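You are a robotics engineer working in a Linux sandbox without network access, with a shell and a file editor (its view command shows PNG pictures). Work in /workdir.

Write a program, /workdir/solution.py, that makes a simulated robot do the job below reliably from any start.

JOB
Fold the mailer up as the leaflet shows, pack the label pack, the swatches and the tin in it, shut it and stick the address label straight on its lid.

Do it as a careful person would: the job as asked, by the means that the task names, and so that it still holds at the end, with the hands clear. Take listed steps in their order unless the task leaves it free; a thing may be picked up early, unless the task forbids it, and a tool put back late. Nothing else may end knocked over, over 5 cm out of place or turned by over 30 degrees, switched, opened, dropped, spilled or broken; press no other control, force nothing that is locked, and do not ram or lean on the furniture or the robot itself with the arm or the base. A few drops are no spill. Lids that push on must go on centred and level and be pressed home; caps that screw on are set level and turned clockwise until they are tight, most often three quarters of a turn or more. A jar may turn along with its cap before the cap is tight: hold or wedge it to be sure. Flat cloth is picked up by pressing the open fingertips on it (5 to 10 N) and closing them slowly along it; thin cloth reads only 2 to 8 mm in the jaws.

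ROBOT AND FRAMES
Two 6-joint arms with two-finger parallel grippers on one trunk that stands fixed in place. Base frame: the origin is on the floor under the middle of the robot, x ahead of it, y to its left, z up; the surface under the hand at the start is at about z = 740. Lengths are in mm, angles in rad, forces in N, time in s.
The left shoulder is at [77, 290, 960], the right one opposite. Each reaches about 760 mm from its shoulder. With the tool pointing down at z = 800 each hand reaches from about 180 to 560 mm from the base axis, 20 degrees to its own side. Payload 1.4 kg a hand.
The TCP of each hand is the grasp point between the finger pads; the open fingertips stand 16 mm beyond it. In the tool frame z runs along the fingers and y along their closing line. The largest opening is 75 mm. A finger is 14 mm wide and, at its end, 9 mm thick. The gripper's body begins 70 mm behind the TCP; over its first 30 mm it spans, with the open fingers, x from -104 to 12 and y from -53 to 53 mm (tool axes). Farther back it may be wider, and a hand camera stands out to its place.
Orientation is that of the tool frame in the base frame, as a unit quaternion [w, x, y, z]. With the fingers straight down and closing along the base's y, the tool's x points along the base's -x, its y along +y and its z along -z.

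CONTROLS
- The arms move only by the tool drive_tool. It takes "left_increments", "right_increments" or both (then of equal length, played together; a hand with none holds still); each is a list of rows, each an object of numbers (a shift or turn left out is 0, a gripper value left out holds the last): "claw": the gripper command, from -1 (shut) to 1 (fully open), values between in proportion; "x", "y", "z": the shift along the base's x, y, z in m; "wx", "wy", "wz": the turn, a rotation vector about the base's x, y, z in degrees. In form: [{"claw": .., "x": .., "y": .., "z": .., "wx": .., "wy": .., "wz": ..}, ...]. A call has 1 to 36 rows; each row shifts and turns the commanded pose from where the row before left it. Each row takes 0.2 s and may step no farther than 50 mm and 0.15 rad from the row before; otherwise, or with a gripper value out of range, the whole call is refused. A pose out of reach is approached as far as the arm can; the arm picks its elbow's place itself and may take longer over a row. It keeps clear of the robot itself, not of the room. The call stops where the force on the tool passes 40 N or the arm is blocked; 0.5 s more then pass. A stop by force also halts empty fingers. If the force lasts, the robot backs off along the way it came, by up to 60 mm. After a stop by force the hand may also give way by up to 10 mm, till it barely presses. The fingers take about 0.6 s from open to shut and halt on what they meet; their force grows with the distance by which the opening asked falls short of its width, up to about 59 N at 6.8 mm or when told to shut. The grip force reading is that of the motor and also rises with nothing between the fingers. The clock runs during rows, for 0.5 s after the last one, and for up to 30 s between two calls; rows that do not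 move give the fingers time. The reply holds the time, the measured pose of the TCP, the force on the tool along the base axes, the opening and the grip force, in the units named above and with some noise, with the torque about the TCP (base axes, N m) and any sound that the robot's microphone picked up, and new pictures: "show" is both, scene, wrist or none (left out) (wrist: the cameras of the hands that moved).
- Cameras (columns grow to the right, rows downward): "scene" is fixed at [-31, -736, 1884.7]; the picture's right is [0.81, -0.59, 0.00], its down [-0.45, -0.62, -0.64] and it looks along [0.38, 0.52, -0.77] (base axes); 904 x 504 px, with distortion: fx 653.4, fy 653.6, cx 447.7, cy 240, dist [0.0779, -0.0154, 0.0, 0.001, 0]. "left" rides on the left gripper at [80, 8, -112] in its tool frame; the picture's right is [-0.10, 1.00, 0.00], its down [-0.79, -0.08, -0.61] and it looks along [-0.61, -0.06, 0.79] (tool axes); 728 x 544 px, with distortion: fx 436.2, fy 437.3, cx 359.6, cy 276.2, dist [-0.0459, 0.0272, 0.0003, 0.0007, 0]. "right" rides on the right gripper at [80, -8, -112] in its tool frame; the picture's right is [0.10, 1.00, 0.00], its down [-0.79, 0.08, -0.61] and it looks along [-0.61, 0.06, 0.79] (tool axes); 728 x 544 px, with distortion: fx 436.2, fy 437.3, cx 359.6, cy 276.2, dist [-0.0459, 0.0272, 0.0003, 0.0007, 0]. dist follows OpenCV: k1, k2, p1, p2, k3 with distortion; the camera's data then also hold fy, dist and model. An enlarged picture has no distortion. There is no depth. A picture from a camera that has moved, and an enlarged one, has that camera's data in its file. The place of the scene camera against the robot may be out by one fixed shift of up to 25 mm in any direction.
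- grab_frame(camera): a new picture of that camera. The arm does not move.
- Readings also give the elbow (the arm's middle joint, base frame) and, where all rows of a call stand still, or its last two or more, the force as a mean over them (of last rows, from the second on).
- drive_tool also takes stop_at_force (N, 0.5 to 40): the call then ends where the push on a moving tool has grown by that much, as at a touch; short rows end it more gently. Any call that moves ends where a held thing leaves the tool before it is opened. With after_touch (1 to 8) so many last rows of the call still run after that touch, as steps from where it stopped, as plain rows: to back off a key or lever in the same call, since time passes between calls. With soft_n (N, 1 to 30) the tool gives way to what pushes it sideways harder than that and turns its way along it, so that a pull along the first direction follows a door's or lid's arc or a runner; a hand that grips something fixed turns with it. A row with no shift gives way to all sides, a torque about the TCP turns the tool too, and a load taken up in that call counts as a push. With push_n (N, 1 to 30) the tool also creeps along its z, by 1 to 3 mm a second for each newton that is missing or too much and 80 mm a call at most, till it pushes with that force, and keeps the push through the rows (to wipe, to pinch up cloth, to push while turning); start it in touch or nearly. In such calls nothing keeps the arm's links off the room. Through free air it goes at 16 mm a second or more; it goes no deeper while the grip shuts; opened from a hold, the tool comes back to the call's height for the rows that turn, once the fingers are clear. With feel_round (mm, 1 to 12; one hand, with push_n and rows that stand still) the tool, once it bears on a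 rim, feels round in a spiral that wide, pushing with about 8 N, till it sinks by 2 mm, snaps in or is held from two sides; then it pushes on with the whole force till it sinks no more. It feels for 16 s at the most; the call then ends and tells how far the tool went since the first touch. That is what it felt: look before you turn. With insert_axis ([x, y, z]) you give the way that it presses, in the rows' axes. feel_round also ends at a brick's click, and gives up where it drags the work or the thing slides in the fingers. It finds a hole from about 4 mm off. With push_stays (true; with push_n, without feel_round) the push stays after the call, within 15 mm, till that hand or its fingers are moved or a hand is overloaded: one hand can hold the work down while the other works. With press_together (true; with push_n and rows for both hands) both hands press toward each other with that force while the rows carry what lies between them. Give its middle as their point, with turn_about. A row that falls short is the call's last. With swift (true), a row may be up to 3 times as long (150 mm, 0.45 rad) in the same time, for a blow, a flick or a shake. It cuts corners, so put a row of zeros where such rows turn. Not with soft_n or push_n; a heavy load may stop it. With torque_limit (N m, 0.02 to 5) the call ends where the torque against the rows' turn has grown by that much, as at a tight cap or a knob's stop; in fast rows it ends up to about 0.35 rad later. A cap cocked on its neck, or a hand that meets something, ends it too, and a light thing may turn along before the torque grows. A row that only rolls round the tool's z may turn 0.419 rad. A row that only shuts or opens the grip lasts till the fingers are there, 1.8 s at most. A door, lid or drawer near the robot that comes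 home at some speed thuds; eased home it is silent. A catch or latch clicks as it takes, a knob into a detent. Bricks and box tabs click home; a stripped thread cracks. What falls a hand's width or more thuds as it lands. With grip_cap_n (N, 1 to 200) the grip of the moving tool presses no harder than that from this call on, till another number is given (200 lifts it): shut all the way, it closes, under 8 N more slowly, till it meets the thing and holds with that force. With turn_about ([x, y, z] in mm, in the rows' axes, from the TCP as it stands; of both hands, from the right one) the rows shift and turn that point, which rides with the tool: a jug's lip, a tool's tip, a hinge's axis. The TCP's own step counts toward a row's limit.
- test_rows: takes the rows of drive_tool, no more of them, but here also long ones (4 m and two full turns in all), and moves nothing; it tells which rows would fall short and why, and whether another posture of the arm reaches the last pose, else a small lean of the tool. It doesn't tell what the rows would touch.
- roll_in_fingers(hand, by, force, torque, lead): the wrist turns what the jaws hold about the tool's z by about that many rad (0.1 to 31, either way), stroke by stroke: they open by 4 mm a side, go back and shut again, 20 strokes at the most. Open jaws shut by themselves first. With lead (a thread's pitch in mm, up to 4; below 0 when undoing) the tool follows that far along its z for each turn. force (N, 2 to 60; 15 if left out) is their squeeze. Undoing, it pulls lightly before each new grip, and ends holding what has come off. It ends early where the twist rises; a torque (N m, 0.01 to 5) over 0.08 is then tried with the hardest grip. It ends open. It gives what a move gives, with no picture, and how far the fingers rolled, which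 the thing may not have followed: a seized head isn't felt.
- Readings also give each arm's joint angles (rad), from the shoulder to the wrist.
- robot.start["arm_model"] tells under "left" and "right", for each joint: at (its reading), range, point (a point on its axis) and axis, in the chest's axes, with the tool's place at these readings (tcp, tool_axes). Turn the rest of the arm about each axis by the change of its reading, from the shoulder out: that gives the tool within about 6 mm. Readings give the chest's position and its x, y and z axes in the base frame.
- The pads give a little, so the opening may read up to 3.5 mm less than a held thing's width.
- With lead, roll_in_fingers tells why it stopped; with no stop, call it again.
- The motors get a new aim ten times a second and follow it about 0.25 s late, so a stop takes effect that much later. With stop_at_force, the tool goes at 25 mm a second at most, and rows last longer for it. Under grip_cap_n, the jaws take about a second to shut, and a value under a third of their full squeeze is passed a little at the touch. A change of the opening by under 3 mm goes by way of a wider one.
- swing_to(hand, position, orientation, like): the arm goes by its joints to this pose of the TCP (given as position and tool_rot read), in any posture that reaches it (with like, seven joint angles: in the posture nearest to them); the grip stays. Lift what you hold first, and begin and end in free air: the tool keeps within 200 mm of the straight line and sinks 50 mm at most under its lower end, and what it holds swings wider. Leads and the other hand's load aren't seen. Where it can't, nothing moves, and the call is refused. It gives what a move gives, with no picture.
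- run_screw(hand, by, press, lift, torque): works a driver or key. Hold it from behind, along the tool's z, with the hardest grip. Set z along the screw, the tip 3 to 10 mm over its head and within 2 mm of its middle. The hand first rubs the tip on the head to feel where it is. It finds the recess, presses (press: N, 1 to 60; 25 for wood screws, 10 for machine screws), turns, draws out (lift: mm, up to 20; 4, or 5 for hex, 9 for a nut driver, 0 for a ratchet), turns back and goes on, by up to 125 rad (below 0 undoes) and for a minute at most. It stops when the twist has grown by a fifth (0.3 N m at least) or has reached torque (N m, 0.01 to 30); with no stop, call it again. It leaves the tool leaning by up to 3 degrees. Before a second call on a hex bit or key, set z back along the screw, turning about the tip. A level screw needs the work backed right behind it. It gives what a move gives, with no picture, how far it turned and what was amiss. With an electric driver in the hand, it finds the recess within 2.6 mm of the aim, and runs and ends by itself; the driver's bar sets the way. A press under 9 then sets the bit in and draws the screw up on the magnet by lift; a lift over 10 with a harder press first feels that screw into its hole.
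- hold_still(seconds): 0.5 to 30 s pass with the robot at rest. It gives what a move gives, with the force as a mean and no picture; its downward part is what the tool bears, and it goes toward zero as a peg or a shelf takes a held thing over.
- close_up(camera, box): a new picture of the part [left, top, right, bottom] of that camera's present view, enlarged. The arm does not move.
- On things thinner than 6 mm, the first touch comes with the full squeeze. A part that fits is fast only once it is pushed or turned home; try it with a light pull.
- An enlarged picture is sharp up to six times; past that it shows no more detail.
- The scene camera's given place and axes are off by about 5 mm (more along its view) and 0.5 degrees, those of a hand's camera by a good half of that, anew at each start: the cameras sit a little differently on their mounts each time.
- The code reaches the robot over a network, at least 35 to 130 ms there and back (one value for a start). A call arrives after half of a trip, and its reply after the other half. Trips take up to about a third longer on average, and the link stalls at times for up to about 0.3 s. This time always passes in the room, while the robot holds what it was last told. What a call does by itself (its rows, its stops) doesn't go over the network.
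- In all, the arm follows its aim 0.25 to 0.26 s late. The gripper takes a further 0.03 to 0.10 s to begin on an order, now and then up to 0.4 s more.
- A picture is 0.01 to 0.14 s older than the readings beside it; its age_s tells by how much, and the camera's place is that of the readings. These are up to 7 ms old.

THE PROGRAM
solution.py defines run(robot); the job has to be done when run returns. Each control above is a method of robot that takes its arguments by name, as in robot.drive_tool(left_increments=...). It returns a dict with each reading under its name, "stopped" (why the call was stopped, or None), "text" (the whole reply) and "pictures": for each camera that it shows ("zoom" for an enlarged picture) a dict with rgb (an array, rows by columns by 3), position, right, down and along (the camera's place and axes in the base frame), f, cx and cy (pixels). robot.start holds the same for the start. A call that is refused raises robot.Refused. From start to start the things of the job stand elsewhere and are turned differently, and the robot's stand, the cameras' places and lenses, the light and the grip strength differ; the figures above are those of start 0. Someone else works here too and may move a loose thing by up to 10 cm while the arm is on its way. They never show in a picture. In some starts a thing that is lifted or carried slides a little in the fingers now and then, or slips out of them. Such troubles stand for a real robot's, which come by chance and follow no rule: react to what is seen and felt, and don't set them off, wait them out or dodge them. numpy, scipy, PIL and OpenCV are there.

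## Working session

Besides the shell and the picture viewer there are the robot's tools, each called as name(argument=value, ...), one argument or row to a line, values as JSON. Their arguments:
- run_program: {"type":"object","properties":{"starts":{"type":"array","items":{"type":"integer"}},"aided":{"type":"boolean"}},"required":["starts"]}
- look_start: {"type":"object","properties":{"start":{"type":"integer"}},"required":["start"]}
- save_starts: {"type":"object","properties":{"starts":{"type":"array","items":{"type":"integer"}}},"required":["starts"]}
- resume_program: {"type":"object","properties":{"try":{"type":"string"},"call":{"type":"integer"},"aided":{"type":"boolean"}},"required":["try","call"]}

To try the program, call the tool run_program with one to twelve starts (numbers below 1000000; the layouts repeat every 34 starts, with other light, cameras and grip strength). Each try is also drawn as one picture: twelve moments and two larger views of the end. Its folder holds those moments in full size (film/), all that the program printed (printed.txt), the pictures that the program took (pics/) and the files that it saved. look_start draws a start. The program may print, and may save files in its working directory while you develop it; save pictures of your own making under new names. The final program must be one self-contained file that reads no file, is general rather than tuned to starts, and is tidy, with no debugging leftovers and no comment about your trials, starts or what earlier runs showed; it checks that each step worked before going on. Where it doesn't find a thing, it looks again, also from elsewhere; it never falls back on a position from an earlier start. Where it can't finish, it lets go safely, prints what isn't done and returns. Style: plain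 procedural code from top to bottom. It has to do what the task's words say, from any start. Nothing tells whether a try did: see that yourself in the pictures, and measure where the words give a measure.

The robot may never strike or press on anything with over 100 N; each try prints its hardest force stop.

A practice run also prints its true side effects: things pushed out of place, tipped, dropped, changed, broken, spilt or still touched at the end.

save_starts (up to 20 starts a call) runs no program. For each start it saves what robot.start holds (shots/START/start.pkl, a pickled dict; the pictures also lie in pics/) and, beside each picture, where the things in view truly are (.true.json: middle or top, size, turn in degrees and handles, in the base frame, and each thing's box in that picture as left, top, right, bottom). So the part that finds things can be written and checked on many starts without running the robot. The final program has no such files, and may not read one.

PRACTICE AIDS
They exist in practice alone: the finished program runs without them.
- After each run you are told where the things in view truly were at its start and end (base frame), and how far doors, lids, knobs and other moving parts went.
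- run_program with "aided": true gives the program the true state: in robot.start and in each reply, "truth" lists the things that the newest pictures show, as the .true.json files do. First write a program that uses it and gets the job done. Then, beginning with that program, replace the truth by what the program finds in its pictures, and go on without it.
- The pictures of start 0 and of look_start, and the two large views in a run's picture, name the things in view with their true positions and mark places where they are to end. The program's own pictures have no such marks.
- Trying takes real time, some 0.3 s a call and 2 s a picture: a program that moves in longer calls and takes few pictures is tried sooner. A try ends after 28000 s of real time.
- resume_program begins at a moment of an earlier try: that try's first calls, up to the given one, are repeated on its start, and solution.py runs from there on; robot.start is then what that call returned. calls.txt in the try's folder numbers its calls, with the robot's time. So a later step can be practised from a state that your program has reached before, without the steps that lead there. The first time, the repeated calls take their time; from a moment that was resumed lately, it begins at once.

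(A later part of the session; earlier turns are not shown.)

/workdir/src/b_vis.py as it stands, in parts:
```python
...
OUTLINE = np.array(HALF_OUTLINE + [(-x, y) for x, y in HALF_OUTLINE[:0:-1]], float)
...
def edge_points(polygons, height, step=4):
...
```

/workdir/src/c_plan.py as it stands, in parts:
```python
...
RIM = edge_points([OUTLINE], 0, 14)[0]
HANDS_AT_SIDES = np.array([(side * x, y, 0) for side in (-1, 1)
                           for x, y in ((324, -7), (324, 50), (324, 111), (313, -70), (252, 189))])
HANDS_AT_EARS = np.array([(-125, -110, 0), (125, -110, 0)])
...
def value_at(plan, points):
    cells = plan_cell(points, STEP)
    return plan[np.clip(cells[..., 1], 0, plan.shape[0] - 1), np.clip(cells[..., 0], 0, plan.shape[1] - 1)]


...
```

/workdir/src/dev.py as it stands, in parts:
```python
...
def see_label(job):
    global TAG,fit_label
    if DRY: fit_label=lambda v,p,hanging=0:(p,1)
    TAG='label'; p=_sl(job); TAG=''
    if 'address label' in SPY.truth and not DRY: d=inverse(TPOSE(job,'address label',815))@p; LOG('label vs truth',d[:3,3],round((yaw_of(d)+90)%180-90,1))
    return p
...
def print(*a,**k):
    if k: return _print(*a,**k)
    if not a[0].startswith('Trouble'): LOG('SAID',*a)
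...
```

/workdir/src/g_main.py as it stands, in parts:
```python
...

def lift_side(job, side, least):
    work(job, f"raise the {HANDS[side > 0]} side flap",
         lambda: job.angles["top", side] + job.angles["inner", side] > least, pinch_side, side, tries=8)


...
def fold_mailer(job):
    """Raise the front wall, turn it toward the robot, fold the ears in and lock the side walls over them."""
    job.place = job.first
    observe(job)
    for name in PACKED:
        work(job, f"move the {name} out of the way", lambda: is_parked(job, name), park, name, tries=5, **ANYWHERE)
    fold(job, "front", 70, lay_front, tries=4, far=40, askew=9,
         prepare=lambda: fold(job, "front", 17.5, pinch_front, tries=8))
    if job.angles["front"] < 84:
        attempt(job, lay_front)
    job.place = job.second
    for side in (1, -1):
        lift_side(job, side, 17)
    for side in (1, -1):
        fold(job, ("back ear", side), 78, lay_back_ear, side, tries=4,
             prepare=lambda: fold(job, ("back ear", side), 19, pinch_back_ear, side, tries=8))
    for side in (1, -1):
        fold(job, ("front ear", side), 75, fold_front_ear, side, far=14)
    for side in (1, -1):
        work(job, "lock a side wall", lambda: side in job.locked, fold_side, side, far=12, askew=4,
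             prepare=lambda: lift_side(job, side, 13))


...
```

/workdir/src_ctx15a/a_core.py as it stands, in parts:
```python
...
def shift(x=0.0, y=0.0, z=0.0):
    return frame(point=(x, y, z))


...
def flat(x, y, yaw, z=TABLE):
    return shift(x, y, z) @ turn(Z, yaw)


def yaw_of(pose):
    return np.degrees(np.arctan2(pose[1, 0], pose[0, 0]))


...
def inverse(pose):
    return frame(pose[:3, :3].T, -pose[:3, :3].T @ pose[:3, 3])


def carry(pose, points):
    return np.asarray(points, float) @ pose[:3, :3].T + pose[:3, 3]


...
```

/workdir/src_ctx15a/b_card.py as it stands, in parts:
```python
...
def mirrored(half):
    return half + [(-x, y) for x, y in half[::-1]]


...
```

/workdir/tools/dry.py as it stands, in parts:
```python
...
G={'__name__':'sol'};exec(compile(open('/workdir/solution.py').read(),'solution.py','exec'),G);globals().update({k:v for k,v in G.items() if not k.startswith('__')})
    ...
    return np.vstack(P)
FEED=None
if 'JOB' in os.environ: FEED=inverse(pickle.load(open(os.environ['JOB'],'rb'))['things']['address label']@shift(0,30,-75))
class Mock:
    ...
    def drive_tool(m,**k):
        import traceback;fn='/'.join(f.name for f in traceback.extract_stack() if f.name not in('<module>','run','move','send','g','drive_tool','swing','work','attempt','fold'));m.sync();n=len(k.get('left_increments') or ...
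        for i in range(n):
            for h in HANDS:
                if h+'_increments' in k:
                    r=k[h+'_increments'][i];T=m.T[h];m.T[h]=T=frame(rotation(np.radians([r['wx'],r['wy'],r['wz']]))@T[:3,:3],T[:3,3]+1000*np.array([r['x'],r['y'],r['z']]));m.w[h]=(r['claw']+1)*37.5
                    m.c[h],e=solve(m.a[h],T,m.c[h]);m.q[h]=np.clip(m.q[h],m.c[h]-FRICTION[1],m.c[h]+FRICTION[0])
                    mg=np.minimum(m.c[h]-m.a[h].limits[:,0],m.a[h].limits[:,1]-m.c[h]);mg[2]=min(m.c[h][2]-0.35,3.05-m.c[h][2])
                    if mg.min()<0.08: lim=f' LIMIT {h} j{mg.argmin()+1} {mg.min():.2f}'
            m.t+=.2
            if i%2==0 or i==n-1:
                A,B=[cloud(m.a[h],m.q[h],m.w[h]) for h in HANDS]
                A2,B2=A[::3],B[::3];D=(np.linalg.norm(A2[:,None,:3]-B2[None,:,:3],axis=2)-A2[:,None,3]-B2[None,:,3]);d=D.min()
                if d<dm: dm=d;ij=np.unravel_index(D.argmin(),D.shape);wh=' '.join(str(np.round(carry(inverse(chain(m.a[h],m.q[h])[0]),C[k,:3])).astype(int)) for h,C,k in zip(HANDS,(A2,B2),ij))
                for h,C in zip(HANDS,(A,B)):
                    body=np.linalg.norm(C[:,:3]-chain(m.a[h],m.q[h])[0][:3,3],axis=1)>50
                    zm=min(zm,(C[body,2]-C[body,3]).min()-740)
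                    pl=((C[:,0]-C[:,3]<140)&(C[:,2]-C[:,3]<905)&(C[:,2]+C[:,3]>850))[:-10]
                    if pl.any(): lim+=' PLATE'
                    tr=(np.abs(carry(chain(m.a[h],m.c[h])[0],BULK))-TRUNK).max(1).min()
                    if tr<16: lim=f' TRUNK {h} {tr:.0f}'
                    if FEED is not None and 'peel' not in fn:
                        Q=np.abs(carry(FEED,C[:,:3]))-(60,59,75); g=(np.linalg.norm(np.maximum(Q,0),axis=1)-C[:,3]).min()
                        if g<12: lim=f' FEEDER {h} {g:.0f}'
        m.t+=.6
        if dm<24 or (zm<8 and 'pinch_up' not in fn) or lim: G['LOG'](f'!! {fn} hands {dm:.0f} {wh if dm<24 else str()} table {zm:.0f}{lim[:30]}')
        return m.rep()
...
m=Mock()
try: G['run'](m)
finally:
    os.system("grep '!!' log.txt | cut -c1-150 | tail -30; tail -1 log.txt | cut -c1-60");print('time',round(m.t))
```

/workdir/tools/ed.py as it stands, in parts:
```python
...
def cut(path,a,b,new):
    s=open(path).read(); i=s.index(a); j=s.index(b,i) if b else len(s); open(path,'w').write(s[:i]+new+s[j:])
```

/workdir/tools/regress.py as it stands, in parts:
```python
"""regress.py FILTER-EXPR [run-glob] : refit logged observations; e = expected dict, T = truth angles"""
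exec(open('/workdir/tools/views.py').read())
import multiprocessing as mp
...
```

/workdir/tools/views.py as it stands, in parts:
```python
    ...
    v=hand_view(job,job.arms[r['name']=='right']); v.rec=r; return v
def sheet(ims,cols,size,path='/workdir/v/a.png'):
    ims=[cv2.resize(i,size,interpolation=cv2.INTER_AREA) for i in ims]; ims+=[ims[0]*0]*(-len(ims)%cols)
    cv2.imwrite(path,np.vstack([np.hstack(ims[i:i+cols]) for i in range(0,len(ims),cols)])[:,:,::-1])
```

```bash
cd /workdir; cp -r src src_ctx16a; cat mk; grep -n "def gripper_blocks" -A14 src/*.py; cat src/b_card.py; sed -n 165,184p src/dev.py
```

```text
#!/bin/bash
# ./mk = dev build, ./mk final = the program alone
cd /workdir; python3 - "$1" <<'P'
import sys,glob,re
s=''.join(open(f).read().strip('\n')+'\n\n\n' for f in sorted(glob.glob('src/[a-w]_*.py'))).rstrip()+'\n'
if sys.argv[1]=='final': s=''.join(l for l in s.splitlines(True) if not re.match(r'\s*(LOG|MARK|CHECK|LAB|SIDE)\(',l))
else: s+=open('src/dev.py').read()
open('solution.py','w').write(s)
P
src/b_vis.py:36:def gripper_blocks(opening):
src/b_vis.py-37-    """Convex blocks that hold the fingers and the plate that carries them, in the tool's frame."""
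src/b_vis.py-38-    finger = [(7, 16, 3), (-7, 16, 3), (7, -12, 8.5), (-32, -12, 8.5), (7, -35, 15), (-52, -35, 15)]
src/b_vis.py-39-    root = [(7, -35, 15), (-52, -35, 15), (7, -64, 23), (-104, -55, 23), (-104, -64, 23)]
src/b_vis.py-40-    blocks = [np.array([(x, side * (opening / 2 + t), z) for x, z, thick in part for t in (0, thick)])
src/b_vis.py-41-              for side in (-1, 1) for part in (finger, root)]
src/b_vis.py-42-    half = max(47, opening / 2 + 23)
src/b_vis.py-43-    return blocks + [np.array([(x, y, z) for x in (-104, 10) for y in (-half, half) for z in (-58, -90)])]
src/b_vis.py-44-
src/b_vis.py-45-
src/b_vis.py-46-def paint_hull(mask, pixels):
src/b_vis.py-47-    cv2.fillConvexPoly(mask, cv2.convexHull(np.round(pixels).astype(np.int32)), 1)
src/b_vis.py-48-
src/b_vis.py-49-
src/b_vis.py-50-def grown(mask, margin):
# ---------------------------------------------------------------- the mailer

def mirrored(half):
    return half + [(-x, y) for x, y in half[::-1]]


def make_panels():
    """Each panel's parent, the way it points when flat, its crease's distance and its outline.
    The mailer's x runs along its long side and its y toward the lid."""
    panels = {
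        "base": (None, Y, 0, mirrored([(98.3, -59), (98.3, 59)])),
        "front": ("base", -Y, 59, mirrored([(0.1, -110.8), (5, -112.2), (9, -116.2), (11, -121.6),
                                            (95, -121.6), (95, -59)])),
        "back": ("base", Y, 59, mirrored([(95, 59), (95, 122)])),
        "lid": ("back", Y, 122, mirrored([(87.3, 122), (87.3, 236.4)])),
        "tuck": ("lid", Y, 236.4, mirrored([(82.2, 236.4), (82.2, 271.3), (80.5, 278.3), (75.5, 286.3),
                                            (68, 290.8), (60, 292.6)]))}
    ear = [(95, 62.2), (145.4, 62.2), (149.3, 66), (149.3, 103.7), (124.6, 117.5), (95, 119.8)]
    wing = [(87.3, 124.6), (95, 125.6), (104, 129.6), (114, 136.7), (122, 146.2), (132, 159.3),
            (140.4, 172.6), (140.4, 210.6), (87.3, 229.4)]
    inner = [(168.1, -55.8), (228.2, -53), (228.2, -42), (231, -40), (231, -22), (228.2, -20)]
    for side in (-1, 1):
        for name, parent, crease, outline in (
                ("front ear", "front", 95, [(x, -y) for x, y in ear[::-1]]),
                ("back ear", "back", 95, ear),
                ("wing", "lid", 87.3, wing),
                ("outer", "base", 98.3, [(98.3, -59), (103, -60.2), (161.3, -60.2), (161.3, 60.2),
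                                         (103, 60.2), (98.3, 59)]),
                ("top", ("outer", side), 161.3, [(161.3, -56), (168.1, -55.8), (168.1, 55.8), (161.3, 56)]),
                ("inner", ("top", side), 168.1, inner + [(x, -y) for x, y in inner[::-1]])):
            panels[name, side] = (parent, side * X, crease, [(side * x, y) for x, y in outline[::side]])
    return {name: SimpleNamespace(parent=parent, out=out, crease=crease, outline=np.array(outline, float))
            for name, (parent, out, crease, outline) in panels.items()}


PANELS = make_panels()
MIDDLE = 25 * Y


def fold_of(name, angle):
    panel = PANELS[name]
    return turn((panel.out[1], -panel.out[0], 0), angle, panel.out * panel.crease + Z * CARD / 2)


def panel_pose(name, angles):
    """How a panel has moved from where it lay in the flat blank, for these angles of the creases."""
    if name == "base":
        return np.eye(4)
    return panel_pose(PANELS[name].parent, angles) @ fold_of(name, angles.get(name, 0))


def course(start, goal, bulge=0.0, count=7):
    """The mailer's poses while it turns about its middle, which goes round by `bulge` toward the robot."""
    first, last = carry(start, MIDDLE), carry(goal, MIDDLE)
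    turn_by = wrap(yaw_of(goal) - yaw_of(start))
    return [flat(*(first + (last - first) * part - bulge * np.sin(np.pi * part) * X)[:2],
                 yaw_of(start) + turn_by * part) @ shift(*-MIDDLE) for part in np.linspace(0, 1, count)]


    for a in job.arms: take_over(job,a)
    observe(job,{'lid':job.angles['lid']}); LOG(ANG()); label_lid(job)
_run=run
def run(robot):
    import traceback
    global SPY,MARKS,print
    SPY=Spy(robot); MARKS=not DRY and 'truth' in robot.start
    try: (resumed if RESUME else _run)(SPY)
    except Exception as e:
        LOG('EXC',repr(e)[:200],[(f.name,f.line[:50]) for f in traceback.extract_tb(e.__traceback__)[-3:]])
        if DRY: raise
    if not DRY: SPY.grab_frame(camera='scene'); LOG('END',ANG())
_print=print
def print(*a,**k):
    if k: return _print(*a,**k)
    if not a[0].startswith('Trouble'): LOG('SAID',*a)
_rub=rub_label
def rub_label(job):
    if DRY: push_lid(job); observe(job)
    return _rub(job)
```

```bash
cd /workdir; sed -n 100,165p src/dev.py; python3 - <<'E'
s=open('tools/dry.py').read()
s=s.replace("                    if FEED is not None and 'peel' not in fn:","                    if 'FOOT' in os.environ and G.get('JOBREF'): jb=G['JOBREF']; low=C[C[:,2]-C[:,3]<830]; FOOT.append((fn,h,jb.box.copy(),low))\n                    if FEED is not None and 'peel' not in fn:")
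s=s.replace("FEED=None\n","FEED=None; FOOT=[]\n")
s=s.replace("try: G['run'](m)\nfinally:\n","_sv=G['fold_mailer']\ndef _fm(job): G['JOBREF']=job; _sv(job)\nG['fold_mailer']=_fm\ntry: G['run'](m)\nfinally:\n    if FOOT: pickle.dump(FOOT,open(os.environ['FOOT'],'wb'))\n")
open('tools/dry.py','w').write(s)
E
./mk; FOOT=/tmp/foot30.pkl ./dr 30
```

```text
    TAG='hang' if job.arms[1].opening<1 else 'end'; v=_las(job); TAG=''
    if not DRY: ZOOM(job,'spot',job.arms[0],(20,10,70),85)
    return v
_hv=hand_view
TAG=''
def hand_view(job,arm):
    v=_hv(job,arm)
    if not DRY:
        p={k:x for k,x in v.picture.items() if k!='rgb'}
        with open('views.pkl','ab') as f:
            pickle.dump(dict(n=SPY.n,tag=TAG,name=arm.name,png=cv2.imencode('.png',v.picture['rgb'])[1],picture=p,truth=dict(SPY.truth),seen=list(SPY.seen),
                arms=[dict(joints=a.joints.copy(),lag=a.lag.copy(),width=a.width,error=a.error.copy()) for a in job.arms],box=getattr(job,'box',None),angles=dict(getattr(job,'angles',{}))),f)
    return v

def DUMP(job,tag):
    pickle.dump({k:v for k,v in job.__dict__.items() if k not in('robot','reply','sightings')},open(tag+'.pkl','wb'))
_survey=survey
def survey(job):
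    job.scene=job.robot.start['pictures']['scene']
    if DRY:
        for a in job.arms: take_over(job,a)
        j=pickle.load(open(os.environ['JOB'],'rb')); job.__dict__.update({k:v for k,v in j.items() if k not in('arms','angles','place')}); job.D=np.eye(4); job.third=flat(np.clip(job.edge+64,385,405),0,-90); job.swept=distances((job.swept<0)|covered([job.third],rectangle(195,-60,200))); return
    pickle.dump(dict(job.robot.start),open('start.pkl','wb'))
    _survey(job); m=SPY.truth.get('mailer'); job.D=job.box@inverse(flat(*m['centre'][:2],m['yaw'])) if m else np.eye(4)
    LOG('survey',len(job.sightings),'edge',job.edge,'first',job.first[:2,3],round(yaw_of(job.first)),job.bulge,'second',job.second[:2,3],round(yaw_of(job.second)),
        [round(float(np.linalg.norm((TPOSE(job,n)-job.things[n])[:2,3]))) for n in THINGS if n in SPY.truth])
    DUMP(job,'job')
_seek=seek
def seek(job,arm,name):
    global TAG
    TAG='seek '+name; r=True if DRY else _seek(job,arm,name); TAG=''
    if not r: LOG('SEEK FAILED',name)
    return r
_li=is_inside
def is_inside(job,arm,name):
    global TAG
    TAG='inside '+name; r=_li(job,arm,name); TAG=''
    return r
_lay=lay_in
def lay_in(job,arm,name):
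    r=_lay(job,arm,name)
    if DRY: is_inside(job,arm,name)
    elif MARKS:
        SPY.grab_frame(camera=arm.name)
        if name in SPY.seen: LOG('   truly',r,carry(inverse(TPOSE(job,'mailer')),TPOSE(job,name,SPY.truth[name]['centre'][2])[:3,3]))
    return r
_ho=holds
def holds(arm,name): return True if DRY else _ho(arm,name)
_ls=lock_side
def lock_side(job,side): return _ls(job,side) or DRY
SIDEVIEW=False; RESUME=None
def SIDE(job,tag):
    r=job.arms[1]; P=inverse(label_spot(job))@r.pose; f=sorted((carry(P,(0,k*r.width/2,TIP)) for k in (-1,1)),key=lambda p:p[1]+p[2])
    LOG(tag,'under',f[0],'upper',f[1],'F',job.box[:3,:3].T@r.force)
    if SIDEVIEW and not DRY:
        ZOOM(job,tag,r,(20,-25,72),48)
def resumed(robot):
    run,n=RESUME; job=SimpleNamespace(robot=robot,**pickle.load(open(f'/workdir/runs/{run}/job.pkl','rb'))); job.roll=None
    f=open(f'/workdir/runs/{run}/states.pkl','rb')
    try:
        while 1:
            r=pickle.load(f)
            if r[0]<=n: job.box,job.angles=r[3],r[4]
    except EOFError: pass
    job.locked=[1,-1]; job.packed=list(PACKED); take_readings(job,robot.start)
    for a in job.arms: take_over(job,a)
# 30
[193 295s] !! _fm/fold_mailer/fold_front_ear/go_above hands 101  table 96 TRUNK right 14
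[194 298s] !! _fm/fold_mailer/fold_front_ear hands 77  table 46 TRUNK right 11
[249 386s] !! _fm/fold_mailer/fold_side/roll_side/approach_edge hands 267  table 48 FEEDER right 11
[250 388s] !! _fm/fold_mailer/fold_side/roll_side hands 84  table 49 FEEDER right 9
```

```bash
cd /workdir; cat > tools/foot.py <<'E'
"""foot.py FILE: the hands' low parts in the box frame while the box stands at its second place"""
exec(open('/workdir/tools/views.py').read())
F=pickle.load(open(sys.argv[1],'rb'))
j=pickle.load(open(sys.argv[2],'rb'))
S=1.3
ims=[]
for top in (50,80):
    im=np.full((560,900,3),255,np.uint8)
    px=lambda p:np.c_[450+p[:,0]*S,330-p[:,1]*S].astype(int)
    for u in range(-350,351,50): cv2.line(im,(int(450+u*S),0),(int(450+u*S),560),(225,225,225)); cv2.putText(im,str(u),(int(450+u*S)-12,555),0,.4,(0,0,0))
    for v in range(-150,251,50): cv2.line(im,(0,int(330-v*S)),(900,int(330-v*S)),(225,225,225)); cv2.putText(im,str(v),(0,int(330-v*S)),0,.4,(0,0,0))
    cv2.polylines(im,[px(np.array(OUTLINE))],True,(0,0,0),1)
    names={}
    cols=[(255,0,0),(0,160,0),(0,0,255),(200,0,200),(0,180,180),(200,140,0),(100,100,100),(255,120,160),(120,60,0),(0,0,100)]
    for fn,h,box,C in F:
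        if np.abs(box-j['second']).max()>3: continue
        k=fn.split('/'); k=k[2] if len(k)>2 and k[2] not in('lift_side',) else k[-1]
        if 'roll_side' in fn: k='roll_side'
        if 'pinch_side' in fn: k='pinch_side'
        if 'pinch_back' in fn: k='pinch_back'
        if 'lay_back' in fn: k='lay_back'
        C=C[C[:,2]-C[:,3]<740+top]
        if not len(C): continue
        c=cols[names.setdefault(k,len(names))%10]
        P=carry(inverse(box),C[:,:3])
        for p,r in zip(px(P),C[:,3]): cv2.circle(im,tuple(map(int,p)),max(1,int(r*S*.7)),c,1)
    for k,i in names.items(): cv2.putText(im,k,(20,15+15*i),0,.5,cols[i%10],2)
    ims.append(im)
cv2.imwrite('/workdir/v/a.png',np.vstack(ims)[...,::-1])
E
python3 -W ignore tools/foot.py /tmp/foot30.pkl v/job30.pkl
```

```text
(no output)
```

View /workdir/v/a.png

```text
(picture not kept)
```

```bash
cd /workdir; grep -n "def edge_points" -A16 src/*.py; grep -n "^OUTLINE" -B1 -A3 src/*.py; ls -d runs/*start{30,4,13,20,29,9,2,26,98,18,38,47,54,63} 2>/dev/null | tr '\n' ' '; for d in runs/09[0-8]*; do [ -f $d/views.pkl ] && echo -n "$d "; done
```

```text
src/b_vis.py:145:def edge_points(polygons, height, step=4):
src/b_vis.py-146-    points, directions = [], []
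src/b_vis.py-147-    for polygon in polygons:
src/b_vis.py-148-        for a, b in zip(polygon, np.roll(polygon, -1, 0)):
src/b_vis.py-149-            length = np.linalg.norm(b - a)
src/b_vis.py-150-            if length > 7:
src/b_vis.py-151-                for t in np.linspace(2.5 / length, 1 - 2.5 / length, max(1, int(length / step))):
src/b_vis.py-152-                    points.append([*(a + (b - a) * t), height])
src/b_vis.py-153-                    directions.append([*((b - a) / length), 0])
src/b_vis.py-154-    return np.array(points), np.array(directions)
src/b_vis.py-155-
src/b_vis.py-156-
src/b_vis.py-157-BLANK_EDGE = edge_points([OUTLINE] + SLOTS, CARD)
src/b_vis.py-158-
src/b_vis.py-159-
src/b_vis.py-160-def find_edges(view, score, camera, points, directions, reach, least=25):
src/b_vis.py-161-    """For model points on an edge, the nearby place in the picture where the score drops across it."""
src/b_vis.py-139-    (87.3, 236.2), (82.2, 236.2), (82.2, 271.3), (80.5, 278.3), (75.5, 286.3), (68, 290.8), (60, 292.6)]
src/b_vis.py:140:OUTLINE = np.array(HALF_OUTLINE + [(-x, y) for x, y in HALF_OUTLINE[:0:-1]], float)
src/b_vis.py-141-SLOTS = [np.array([(x - 2.3, y - 12.3), (x - 2.3, y + 12.3), (x + 2.3, y + 12.3), (x + 2.3, y - 12.3)])
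src/b_vis.py-142-         for x in (-91.3, 91.3) for y in (-30.9, 30.9)]
src/b_vis.py-143-
runs/078_start13 runs/078_start20 runs/078_start30 runs/078_start4 runs/078_start9 runs/079_start30 runs/080_start13 runs/080_start4 runs/088_start30 runs/088_start4 runs/089_start30 runs/089_start4 runs/090_start30 runs/091_start30 runs/091_start4 runs/092_start2 runs/092_start20 runs/092_start26 runs/092_start30 runs/092_start9 runs/093_start20 runs/093_start30 runs/093_start9 runs/094_start9 runs/096_start63 runs/097_start98 runs/098_start98 runs/091_start30 runs/092_start11 runs/092_start16 runs/092_start2 runs/092_start20 runs/092_start25 runs/092_start26 runs/092_start30 runs/092_start9 runs/093_start11 runs/093_start16 runs/093_start20 runs/093_start30 runs/093_start35 runs/093_start40 runs/093_start44 runs/093_start9 runs/094_start9 runs/095_start68 runs/095_start71 runs/095_start73 runs/095_start75 runs/095_start76 runs/095_start81 runs/095_start82 runs/095_start85 runs/096_start41 runs/096_start52 runs/096_start53 runs/096_start55 runs/096_start57 runs/096_start58 runs/096_start61 runs/096_start62 runs/096_start63 runs/096_start65 runs/096_start66 runs/096_start67 runs/097_start110 runs/097_start53 runs/097_start55 runs/097_start65 runs/097_start67 runs/097_start69 runs/097_start74 runs/097_start77 runs/097_start79 runs/097_start83 runs/097_start88 runs/097_start98 runs/098_start110 runs/098_start55 runs/098_start67 runs/098_start69 runs/098_start77 runs/098_start98 
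```

```bash
cd /workdir; cat > /tmp/t1.py <<'E'
exec(open('/workdir/tools/views.py').read())
import json
SW=np.array(mirrored([(140,196),(250,196),(255,120),(322,111),(322,-10),(310,-110),(160,-110)]),float)
DENSE=edge_points([SW],0,14)[0]
seen={}
for f in sorted(glob.glob('runs/09[2-8]*/job.pkl'))+sorted(glob.glob('runs/091*/job.pkl'))+sorted(glob.glob('v/job*.pkl')):
    s=int(re.findall(r'(\d+)(?:/job)?\.pkl',f)[-1]); L=s%34
    try: j=SimpleNamespace(**pickle.load(open(f,'rb')))
    except Exception as e: continue
    if not hasattr(j,'edge') or j.clearance.size<10: continue
    seen.setdefault(L,[]).append((f,j))
def truefeeder(L):
    for f in glob.glob(f'/workdir/shots/{L}/**/*.true.json',recursive=True):
        for t in json.load(open(f))['things']:
            if t['name']=='address label':
                P=flat(*t['centre'][:2],t['yaw'])
                return P@shift(0,30,0)
for L in sorted(seen):
  for f,j in seen[L][-2:] if L not in(30,20,4) else seen[L]:
    def cost(place,pts):
        x,y,yaw=place
        nearest = carry(flat(*place), HANDS_AT_EARS)[:, 0].min()
        c=np.max(np.maximum(22-value_at(j.clearance,carry(flat(*place),pts)),0))
        return c+2*max(0,j.edge+72-x)+1.5*max(0,252-nearest)+abs(x-390)/10+abs(y+15)/15+abs(yaw+94)/2,c
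    cand=[(x,y,yaw) for x in range(365,416,10) for y in range(-70,71,10) for yaw in (-100,-94,-88,-82)]
    pts=np.vstack([RIM,DENSE])
    new=min(cand,key=lambda p:cost(p,pts)[0])
    old=(round(j.second[0,3]),round(j.second[1,3]),round(yaw_of(j.second)))
    Fd=truefeeder(L)
    def gap(p):
        if Fd is None: return None
        Q=np.abs(carry(inverse(Fd),carry(flat(*p),pts))[:,:2])-(60,59); return round(float((np.linalg.norm(np.maximum(Q,0),axis=1)+np.minimum(Q.max(1),0)).min()))
    if old!=new or cost(new,pts)[1]>8: print(L,f[:18],'edge',j.edge,'old',old,round(cost(old,pts)[1]),gap(old),'new',new,round(cost(new,pts)[1]),gap(new))
print(sorted(seen))
E
python3 -W ignore /tmp/t1.py
```

```text
2 runs/092_start2/jo edge 192 old (365, 10, -94) 13 14 new (375, 20, -94) 14 16
2 v/job2.pkl edge 192 old (365, 10, -94) 13 14 new (375, 20, -94) 14 16
3 runs/095_start71/j edge 188 old (365, -30, -88) 10 23 new (365, -30, -88) 10 23
4 v/job4.pkl edge 248 old (365, 70, -100) 11 6 new (375, 70, -100) 16 -3
5 runs/095_start73/j edge 252 old (385, 60, -94) 6 None new (385, 70, -94) 0 None
7 v/job7.pkl edge 196 old (365, -70, -88) 34 10 new (365, -70, -88) 34 10
7 v/job75.pkl edge 196 old (365, -70, -88) 34 10 new (365, -70, -88) 34 10
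8 runs/098_start110/ edge 196 old (385, -70, -100) 18 23 new (375, -70, -94) 18 31
8 v/job8.pkl edge 196 old (365, -70, -100) 0 40 new (375, -70, -94) 16 31
10 runs/093_start44/j edge 196 old (365, -30, -94) 0 36 new (385, -20, -100) 0 46
10 v/job10.pkl edge 196 old (365, -30, -94) 0 36 new (385, -20, -100) 0 46
13 runs/095_start81/j edge 240 old (365, 50, -94) 0 29 new (375, 70, -94) 0 28
13 v/job13.pkl edge 240 old (365, 50, -94) 0 29 new (375, 70, -94) 0 28
18 runs/096_start52/j edge 240 old (395, 20, -94) 2 22 new (385, 30, -94) 0 31
20 runs/093_start20/j edge 300 old (395, 70, -100) 14 14 new (375, 70, -94) 11 6
20 runs/097_start88/j edge 300 old (375, 70, -94) 13 6 new (375, 70, -94) 13 6
20 v/job20.pkl edge 300 old (395, 70, -100) 14 14 new (375, 70, -94) 11 6
24 runs/096_start58/j edge 248 old (375, -30, -94) 14 39 new (365, -10, -88) 5 27
26 runs/092_start26/j edge 200 old (365, 30, -94) 0 38 new (375, 30, -94) 2 30
26 v/job26.pkl edge 200 old (365, 30, -94) 0 38 new (375, 30, -94) 2 30
28 runs/096_start62/j edge 240 old (375, -20, -94) 2 31 new (375, -10, -94) 0 35
29 runs/096_start63/j edge 256 old (375, 40, -94) 6 -4 new (385, 50, -100) 0 17
29 v/job29.pkl edge 256 old (375, 40, -94) 6 -4 new (385, 50, -100) 0 17
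30 runs/092_start30/j edge 192 old (375, 70, -100) 14 8 new (375, 70, -100) 14 8
30 runs/093_start30/j edge 192 old (375, 70, -100) 14 8 new (375, 60, -100) 14 5
30 runs/097_start98/j edge 196 old (405, -30, -94) 83 -56 new (375, 70, -100) 10 8
30 runs/098_start98/j edge 196 old (405, -30, -94) 83 -56 new (375, 70, -100) 10 8
30 v/job30.pkl edge 192 old (375, 70, -100) 14 8 new (375, 70, -100) 14 8
[0, 1, 2, 3, 4, 5, 6, 7, 8, 9, 10, 11, 12, 13, 14, 16, 17, 18, 19, 20, 21, 22, 23, 24, 25, 26, 27, 28, 29, 30, 31, 32, 33]
```

```bash
cd /workdir/src; python3 - <<'E'
exec(open('/workdir/tools/ed.py').read())
cut('c_plan.py','HANDS_AT_SIDES = ','HANDS_AT_EARS','''HANDS_AT_SIDES = edge_points([np.array(mirrored([(313, -70), (326, -7), (326, 113), (252, 125), (252, 191)]))],
                             0, 14)[0]
''')
E
cd ..; ./mk; sed -i 's/^DENSE=.*/DENSE=HANDS_AT_SIDES/' /tmp/t1.py; python3 -W ignore /tmp/t1.py | cut -c1-120 | awk '{print}' | head -40; cat src/c_things.py src/e_lid.py
```

```text
2 runs/092_start2/jo edge 192 old (365, 10, -94) 16 9 new (375, 20, -94) 14 12
2 v/job2.pkl edge 192 old (365, 10, -94) 16 9 new (375, 20, -94) 14 12
3 runs/095_start71/j edge 188 old (365, -30, -88) 11 19 new (365, -30, -88) 11 19
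4 v/job4.pkl edge 248 old (365, 70, -100) 18 6 new (385, 70, -100) 30 -11
5 runs/095_start73/j edge 252 old (385, 60, -94) 2 None new (385, 70, -94) 0 None
7 v/job7.pkl edge 196 old (365, -70, -88) 34 5 new (365, -70, -88) 34 5
7 v/job75.pkl edge 196 old (365, -70, -88) 34 5 new (365, -70, -88) 34 5
8 runs/098_start110/ edge 196 old (385, -70, -100) 14 26 new (385, -70, -100) 14 26
8 v/job8.pkl edge 196 old (365, -70, -100) 0 44 new (385, -70, -100) 14 26
9 runs/098_start77/j edge 192 old (385, 40, -94) 2 34 new (385, 50, -94) 0 44
9 v/job9.pkl edge 192 old (385, 40, -94) 2 34 new (385, 50, -94) 0 44
10 runs/093_start44/j edge 196 old (365, -30, -94) 0 32 new (385, -20, -100) 0 42
10 v/job10.pkl edge 196 old (365, -30, -94) 0 32 new (385, -20, -100) 0 42
13 runs/095_start81/j edge 240 old (365, 50, -94) 0 26 new (375, 70, -94) 1 25
13 v/job13.pkl edge 240 old (365, 50, -94) 0 26 new (375, 70, -94) 1 25
16 runs/093_start16/j edge 296 old (385, 10, -94) 1 23 new (385, 20, -94) 0 33
16 v/job16.pkl edge 296 old (385, 10, -94) 1 23 new (385, 20, -94) 0 33
18 runs/096_start52/j edge 240 old (395, 20, -94) 6 19 new (385, 30, -94) 0 27
20 runs/093_start20/j edge 300 old (395, 70, -100) 13 12 new (375, 70, -94) 14 4
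20 runs/097_start88/j edge 300 old (375, 70, -94) 14 4 new (375, 70, -94) 14 4
20 v/job20.pkl edge 300 old (395, 70, -100) 13 12 new (375, 70, -94) 14 4
24 runs/096_start58/j edge 248 old (375, -30, -94) 8 44 new (375, -20, -94) 6 45
26 runs/092_start26/j edge 200 old (365, 30, -94) 0 35 new (375, 30, -94) 2 26
26 v/job26.pkl edge 200 old (365, 30, -94) 0 35 new (375, 30, -94) 2 26
29 runs/096_start63/j edge 256 old (375, 40, -94) 10 -6 new (385, 50, -100) 0 12
29 v/job29.pkl edge 256 old (375, 40, -94) 10 -6 new (385, 50, -100) 0 12
30 runs/092_start30/j edge 192 old (375, 70, -100) 26 5 new (385, 70, -100) 30 -5
30 runs/093_start30/j edge 192 old (375, 70, -100) 18 5 new (385, 60, -100) 30 -5
30 runs/097_start98/j edge 196 old (405, -30, -94) 79 -53 new (385, 70, -100) 26 -5
30 runs/098_start98/j edge 196 old (405, -30, -94) 79 -53 new (385, 70, -100) 26 -5
30 v/job30.pkl edge 192 old (375, 70, -100) 26 5 new (385, 70, -100) 30 -5
[0, 1, 2, 3, 4, 5, 6, 7, 8, 9, 10, 11, 12, 13, 14, 16, 17, 18, 19, 20, 21, 22, 23, 24, 25, 26, 27, 28, 29, 30, 31, 32, 3
# ---------------------------------------------------------------- the things to pack

TURNS = np.array([0, 12, -12, 24, -24, 36, -36, 52, -52, 70, -70])


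def note_thing(job, name, pose):
    """Keep a thing's new pose, turned no farther from the last one than its shape asks."""
    before = yaw_of(job.things[name])
    turned = 0 if name == "tin" else (yaw_of(pose) - before + 90) % 180 - 90
    job.things[name] = flat(*pose[:2, 3], before + turned, pose[2, 3])


def seek(job, arm, name):
    """Look for a loose thing from where the hand is, else from elsewhere. Tells if it was found."""
    near = job.things[name][:3, 3]
    for place in [None, REST] + SURVEY:
        views = look_from(job, place, arm) if place else look(job, arm)
        for on_mailer in [False] if job.locked else [False, True]:
            pose = find_thing(job, views, name, near, 450 if place else 130, on_mailer)
            if pose is not None:
                note_thing(job, name, pose)
                return True
    return False


def gripping(place, heading, lean):
    """The hand round a thing on the table, leaning back along it."""
    return on_table(hand(place, heading, carry(turn(Z, heading), -lean * X)), 0, 3.5)


def worth_of(job, arm, pose, least=0.04):
    """How freely the arm reaches a grip on the table, and how clear of the fixed things it stays."""
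    bulk = carry(pose, BULK + [(x, 0, -120) for x in (65, 105)])
    clearance = value_at(job.clearance, bulk[bulk[:, 2] < TABLE + 105]).min()
    room = min(room_of(arm, [pose @ shift(z=-75), pose]), 0.3) - least
    return room * np.interp(clearance, [-15, 10, 35], [0.01, 0.1, 1]) if room > 0 else room


def grasp_for(job, arm, name, leans, least=0.04):
    """The best of the grips across a thing's short side, and its lean; None where none is in reach."""
    place = job.things[name][:3, 3]
    place = place + X * np.interp(place[0], [240, 265], [10, 0])
    headings = wrist_heading(arm, place) + TURNS if name == "tin" else yaw_of(job.things[name]) + np.array([0, 180])
    grips = [(gripping(place, heading, lean), lean) for heading in headings for lean in leans]
    pose, lean = max(grips, key=lambda grip: worth_of(job, arm, grip[0], least))
    return (pose, lean) if worth_of(job, arm, pose, least) > 0 else (None, None)


def draw_near(job, arm, name):
    """Reach over a thing with the open fingers and rake it toward the shoulder."""
    place = job.things[name][:3, 3]
    outward = carry(turn(Z, wrist_heading(arm, place)), X)
    poses = [on_table(reaching(arm, place + outward * length), 30, 5) for length in (48, 10, -30, -70)]
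    go_above(job, arm, poses[0], 30, 50)
    move(job, arm, [shift(z=20) @ poses[0], point(poses[0], speed=30)], within=2.5)
    move(job, arm, poses[1:] + [shift(*outward * 10 + Z * 70) @ poses[-1]], speed=70)


def holds(arm, name):
    return abs(arm.width - THINGS[name].width + 1) < 6


def pick(job, arm, name, leans):
    """Take a thing from the table. Gives the hand's lean, or None if the thing is out of reach."""
    for _ in range(4):
        before = job.things[name]
        pose, lean = grasp_for(job, arm, name, leans)
        if pose is None:
            return None
        go_above(job, arm, pose @ shift(z=-75), 75, 0)
        if not seek(job, arm, name):
            raise Trouble(f"the {name} is nowhere to be seen")
        if (not np.allclose(arm.goal, pose @ shift(z=-75))
                or np.abs(difference(job.things[name], before) * [1, 1, 1, 0, 0, 120]).max() > 20):
            continue
        pose = shift(z=before[2, 3] - job.things[name][2, 3]) @ job.things[name] @ inverse(before) @ pose
        move(job, arm, shift(z=26) @ pose, within=2, grip_cap_n=30)
        move(job, arm, [point(pose, speed=40), point(pose, 0), point(pose)])
        move(job, arm, shift(z=25) @ pose)
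        if holds(arm, name):
            arm.taken_from = pose
            return lean
        move(job, arm, [point(pose, speed=60), point(pose, 75), point(pose), shift(z=40) @ pose])
    raise Trouble(f"the {name} could not be gripped")


def is_parked(job, name):
    """Whether a thing lies out of the mailer's way, where the hand can take it for packing."""
    arm = job.arms[PACKED[name].hand]
    here, best = (value_at(job.swept, place) for place in (job.things[name][:3, 3], parking_spot(job, arm, name)))
    return here > min(62, best - 12) and grasp_for(job, arm, name, [PACKED[name].lean], 0.14)[0] is not None


def park(job, name):
    arm = job.arms[PACKED[name].hand]
    lean = pick(job, arm, name, (0, 15, 28, 38, 45))
    spot = parking_spot(job, arm, name)
    LOG('park',name,job.things[name][:2,3],spot[:2],lean)
    if lean is None:
        draw_near(job, arm, name)
    else:
        low = lean < 20 and value_at(job.clearance, np.linspace(job.things[name][:3, 3], spot, 12)).min() > 70
        heading = max(wrist_heading(arm, spot) + TURNS, key=lambda way: worth_of(job, arm, gripping(spot, way, lean)))
        goal, lift = gripping(spot, heading, lean), shift(z=40 if low else 100)
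        move(job, arm, [lift @ arm.taken_from, lift @ goal], speed=160)
        set_down(job, arm, goal)
        job.things[name] = flat(*spot[:2], heading)
    seek(job, arm, name)


def lay_in(job, arm, name):
    """Lower what the hand holds into the mailer and push it along the floor to its place, clear of the
    tuck flap's way. Tells if it was still in the hand there."""
    way = PACKED[name]

    def pose(across, back, height):
        return on_table(job.box @ hand((across, back, 0), way.heading, -way.lean * Y), 0, CARD + height)

    across = carry(inverse(job.box), arm.goal[:3, 3])[0]
    ahead = shift(*job.box[:3, 1] * -45)
    swing(job, arm, shift(z=75) @ arm.goal)
    swing(job, arm, shift(*job.box[:3, 0] * (np.sign(across) * max(280, abs(across)) - across)) @ arm.goal)
    swing(job, arm, ahead @ pose(-arm.side * 280, -3, 105))
    move(job, arm, [point(ahead @ pose(way.down - arm.side * 90, -3, 100), speed=170), pose(way.down, -3, 90),
                    pose(way.down, -3, 72)], within=2.5)
    if holds(arm, name):
        move(job, arm, [pose(way.down, -3, 25), point(pose(way.down, 0, 5), speed=50),
                        point(pose(way.down, way.final[1], 5), speed=40), point(pose(*way.final, 5), speed=40)])
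        MARK(job,'in',arm)
    laid = holds(arm, name)
    if laid:
        move(job, arm, [point(pose(*way.final, 3.5)), point(pose(*way.final, 3.5), arm.width + 8),
                        point(pose(*way.final, 3.5)), point(pose(*way.final, 30), speed=60)])
    arm.taken_from = None
    move(job, arm, pose(way.final[0], -3, 110))
    return laid


def is_inside(job, arm, name):
    """Look for a thing in the open mailer."""
    arm.opening, views = 0, []
    for across in (46, -14):
        swing(job, arm, job.box @ hand((-arm.side * across, -14, 135), 90 - arm.side * 90, -10 * Y))
        views += look(job, arm)
    pose = find_thing(job, views, name, job.box[:3, 3], 100, True, 7)
    LOG('inside',name,None if pose is None else (carry(inverse(job.box),pose[:3,3])[:2],round(yaw_of(inverse(job.box)@pose))))
    swing(job, arm, rest_pose(arm))
    return pose is not None and np.all(np.abs(carry(inverse(job.box), pose[:3, 3])[:2]) < (88, 50))


def pack(job, name):
    """Lay a thing in the mailer. If it slips from the hand, see where it has landed."""
    arm = job.arms[PACKED[name].hand]
    if not is_parked(job, name) or pick(job, arm, name, [PACKED[name].lean]) is None:
        park(job, name)
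    elif lay_in(job, arm, name) or is_inside(job, arm, name):
        job.packed.append(name)
    else:
        seek(job, arm, name)
# ---------------------------------------------------------------- shutting the lid

def both(job, make_path):
    """Each hand with the path for its side of the mailer."""
    return [item for side in (-1, 1) for item in (arm_at(job, side), make_path(side))]


def crease_wings(job):
    """Both hands take a wing each and bend it forward, so that the two turns cancel."""
    def grip(side, angle):
        upright = panel_pose("lid", {"back": 90})
        pose = inverse(upright) @ hand(carry(upright, (side * 121, 190, CARD / 2)), 90 + side * 90, side * 56 * X)
        return job.box @ panel_pose(("wing", side), {**job.angles, ("wing", side): angle}) @ pose

    start = {side: job.angles["wing", side] for side in (-1, 1)}
    for arm in job.arms:
        arm.opening = 36
    swing(job, *both(job, lambda side: grip(side, start[side]) @ shift(z=-42)))
    move(job, *both(job, lambda side: point(grip(side, start[side]), speed=70)), within=2.5, grip_cap_n=200)
    move(job, *both(job, lambda side: point(grip(side, start[side]), 0)))
    MARK(job,'gripped',*job.arms)
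    move(job, *both(job, lambda side: [grip(side, angle) for angle in np.linspace(start[side], 73, 5)[1:]]))
    MARK(job,'bent',*job.arms)
    move(job, *both(job, lambda side: [grip(side, 58), grip(side, 40), point(grip(side, 40), 36),
                                       point(grip(side, 40)), grip(side, 40) @ shift(z=-50)]))
    return {("wing", -1): 35, ("wing", 1): 35, "lid": 0}


def wing_way(job, side, wing, lid, clamp=0.0, back_off=0.0):
    upright = panel_pose("lid", {"back": 90})
    panel = panel_pose(("wing", side), {"back": 90, ("wing", side): wing})
    tilt = np.interp(lid, [84, 140, 180], [-12, -23, -55]) + np.interp(wing, [40, 85], [12, 0])
    pose = turn(Z, -side * 4) @ turn(X, tilt) @ hand((0, 0, 0), 90 + side * 90, side * 50 * X)
    corners = carry(pose, [(x, y, TIP) for x in (-7, 7) for y in (-17, 17)])
    corner = corners[np.argmin(corners @ (side * X + Y))]
    place = carry(panel, (side * 127, 207, -back_off))
    lowered = panel_pose("lid", {"back": job.angles["back"], "lid": lid - job.angles["back"]}) @ inverse(upright)
    tipped = lid - job.angles["back"] - job.angles["lid"]
    push = (panel[:3, 2] * min(2.5, (wing - min(job.angles["wing", side], 50)) / 14) - side * clamp * X
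            - Z * clamp * 0.55 * np.sin(np.radians(lid)) - Y * spring(175, tipped) / 150)
    return placed(job, lowered @ shift(*place - corner) @ pose, 27, lowered[:3, :3] @ push * (not back_off))


def lower_wings(job):
    """One fingertip of each hand folds a wing in till the other bears on its crease. The hands
    then draw the lid down between them till the wings are inside the side walls, come back to
    where friction alone can hold it, and ease off slowly."""
    def way(*values):
        return wing_way(job, *values)

    start, lid = {side: job.angles["wing", side] for side in (-1, 1)}, job.angles["back"] + job.angles["lid"]
    rest = 127 if start[-1] + start[1] < 90 else 123
    for arm in job.arms:
        arm.opening = 27
    swing(job, *both(job, lambda side: shift(*job.box[:3, 0] * side * 40) @ way(side, start[side], lid, 0, 12).pose))
    move(job, *both(job, lambda side: way(side, start[side], lid, 0, 12)), within=2.5)
    move(job, *both(job, lambda side: [way(side, wing, lid) for wing in np.linspace(start[side], 93, 5)[1:]]), speed=60)
    MARK(job,'in',*job.arms)
    move(job, *both(job, lambda side: [way(side, 94, lid, 3), way(side, 94, lid, 7)]), speed=60)
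    MARK(job,'clamp',*job.arms)
    for angle in np.linspace(lid, 146, 5)[1:]:
        move(job, *both(job, lambda side: way(side, 94, angle, 7)), speed=60)
        MARK(job,round(angle),*job.arms)
    move(job, *both(job, lambda side: [way(side, 94, rest, 7), way(side, 94, rest, 3)]), speed=50)
    move(job, *both(job, lambda side: way(side, 91, rest, 0, 5)), speed=8)
    move(job, *both(job, lambda side: [way(side, 90, rest, 0, 12), way(side, 90, rest, 0, 12).pose @ shift(z=-40)]))
    return {("wing", -1): 87, ("wing", 1): 87, "lid": 42}


def fold_tuck(job):
    """The left hand holds the lid across a wing. The right one pushes the tuck over with one
    finger and squeezes it against the lid."""
    left, right = job.arms
    lid = panel_pose("lid", job.angles) @ shift(0, 236.4, CARD / 2) @ turn(X, -90)

    def way(angle, radius, opening, pressing=1):
        along, normal = direction(Y, 90 + angle), direction(Y, 180 + angle)
        finger = along * radius - normal * CARD / 2 + Y * np.interp(angle, [70, 110], [6.5, 0])
        pose = (shift(*finger + 18 * X) @ turn(X, np.interp(angle, [0, 50, 100], [24, 14, 0]))
                @ hand(Y * opening / 2 + 4 * Z, 180, 36 * X))
        return placed(job, lid @ pose, opening, lid[:3, :3] @ normal * pressing * spring(164, max(angle, 0)) / radius)

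    def squeezing(forward, opening, press=0):
        return placed(job, lid @ hand((18, -forward, -29), 180, 36 * X), opening, -press * Z)

    grip = job.box @ lid @ hand((-75, 0, -46), 0, -68 * X)
    path = [way(-20, 46, 0), way(-5, 43, 0), way(25, 45, 0, 1.4), way(45, 52, 0, 1.6), way(60, 49, 0, 1.5),
            way(65, 45, 20, 1.3), way(70, 42, 40), way(76, 40, 60), way(95, 38, 60), way(115, 37, 60), way(133, 36, 60)]
    left.opening, right.opening = 48, 0
    swing(job, left, grip @ shift(z=-85), right, shift(0, -140, 45) @ path[0].pose)
    move(job, left, grip, right, [shift(z=40) @ path[0].pose, path[0].pose], within=2.5, grip_cap_n=200)
    move(job, left, [point(grip, 0), point(grip), point(grip, push=-4 * Z), point(grip, push=-8 * Z)])
    MARK(job,'held',left,right)
    move(job, right, path[1:4], speed=70)
    MARK(job,'stretch',left,right)
    for force in (1.5, 3, 4.5, 6, 7.5):
        if (carry(right.pose, TIP * Z) - carry(right.goal, TIP * Z)) @ job.box[:3, 1] < 5:
            break
        move(job, right, [point(path[3].pose, push=path[3].push - force * job.box[:3, 1])] * 2)
        MARK(job,f'more {force}',right)
    for stretch in (path[4:5], path[5:]):
        move(job, right, stretch, speed=70)
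        MARK(job,'stretch',left,right)
    move(job, right, [squeezing(10, 44, 2), squeezing(6, 28, 2), squeezing(4, 21, 2)])
    depth = -carry(inverse(job.box @ lid) @ right.pose, TIP * Z)[2]
    LOG('depth',round(depth,1))
    move(job, right, [squeezing(4, np.clip(0.53 * depth - 2.5, 7, 17), 2)] * 3)
    MARK(job,'squeezed',left,right)
    away = way(85, 38, 60, 0)
    move(job, right, [squeezing(6, 28), squeezing(12, 50), way(133, 36, 60, 0), way(110, 37, 60, 0), away,
                      shift(z=40) @ away.pose, shift(0, -160, 40) @ away.pose])
    move(job, left, [point(grip), point(grip, 36), point(grip), grip @ shift(z=-75)])
    return {"tuck": 82, "lid": 0, ("wing", -1): 0, ("wing", 1): 0}


def tucked_in(lid):
    """The angles to expect of a lid that is down or nearly so: the front wall holds its tuck flap in."""
    return {"lid": lid, "tuck": 95}


def push_lid(job):
    """The open jaws straddle the lid's front edge, which draws the tuck in as the lid goes down."""
    right = job.arms[1]

    def way(rise, opening, force, gap=0.0):
        lid = panel_pose("lid", {"back": job.angles["back"], "lid": 180 - job.angles["back"] - rise})
        tilt = np.interp(rise, [0, 16, 24], [0, 22, 28]) if rise < 24 else 52 - rise
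        pose = turn(X, tilt) @ hand((0, 0, 0), 180, 22 * X)
        corner = carry(pose, (0, 0, TIP)) + carry(turn(X, tilt), (-6.5, opening / 2, -2.6))
        return placed(job, shift(*carry(lid, (0, 206, -gap)) - corner) @ pose, opening, (0, 0.3 * force, -force))

    rise = max(42, 180 - job.angles["back"] - job.angles["lid"])
    right.opening = 56
    swing(job, right, shift(0, -130, 50) @ way(rise, 56, 0, 12).pose)
    move(job, right, [shift(z=35) @ way(rise, 56, 0, 12).pose, way(rise, 56, 0, 12)], within=2)
    for opening in (26, 21, 17):
        move(job, right, [way(rise - 2, 46, 0.5), way(39, opening + 5, 1.5), way(34, opening, 2)], speed=50)
        MARK(job,34,right)
        if right.pose[2, 3] - right.goal[2, 3] > 12:
            raise Trouble("the wings have caught on the side walls")
        move(job, right, [way(27, opening, 2.5), way(20, opening, 3)], speed=40)
        MARK(job,20,right)
        if right.pose[2, 3] - right.goal[2, 3] < 5.5:
            break
        move(job, right, [way(30, opening, 1), way(38, 46, 0.5), way(rise, 56, 0)], speed=40)
    else:
        raise Trouble("the tuck flap does not go in")
    move(job, right, [way(19, 42, 3), way(17, 54, 3), way(8, 54, 3.5), way(0, 54, 4)], speed=50)
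    MARK(job,0,right)
    move(job, right, [way(-2, 54, 8), way(-2, 54, 12), way(-2, 54, 12)], speed=60)
    MARK(job,'pressed',right)
    move(job, right, [way(0, 54, 3), way(5, 54, 1.5), way(12, 54, 1)], speed=20)
    move(job, right, [way(25, 54, 0), way(40, 54, 0), way(40, 54, 0, 40)], speed=30)
    return tucked_in(97)


def shift_shut_box(job, goal):
    """Take the shut mailer between the two hands and slide it to another place."""
    def way(side, box, gap=0.0, force=0.0, height=30.0):
        pose = hand((side * (104 + gap), 0, height), 90, (side * 18, -8, 0))
        return point(box @ pose, 0, -side * force * box[:3, 0])

    for arm in job.arms:
        arm.opening = 0
    swing(job, *both(job, lambda side: way(side, job.box, 14, 0, 100).pose))
    move(job, *both(job, lambda side: way(side, job.box, 14)), within=3)
    move(job, *both(job, lambda side: [way(side, job.box), way(side, job.box, 0, 3.5)]), speed=50)
    places = [between(job.box, goal, 0.5), goal]
    move(job, *both(job, lambda side: [way(side, place, 0, 3.5) for place in places]), speed=70)
    move(job, *both(job, lambda side: [way(side, goal), way(side, goal, 14), way(side, goal, 14, 0, 100)]))
    job.box = goal
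```

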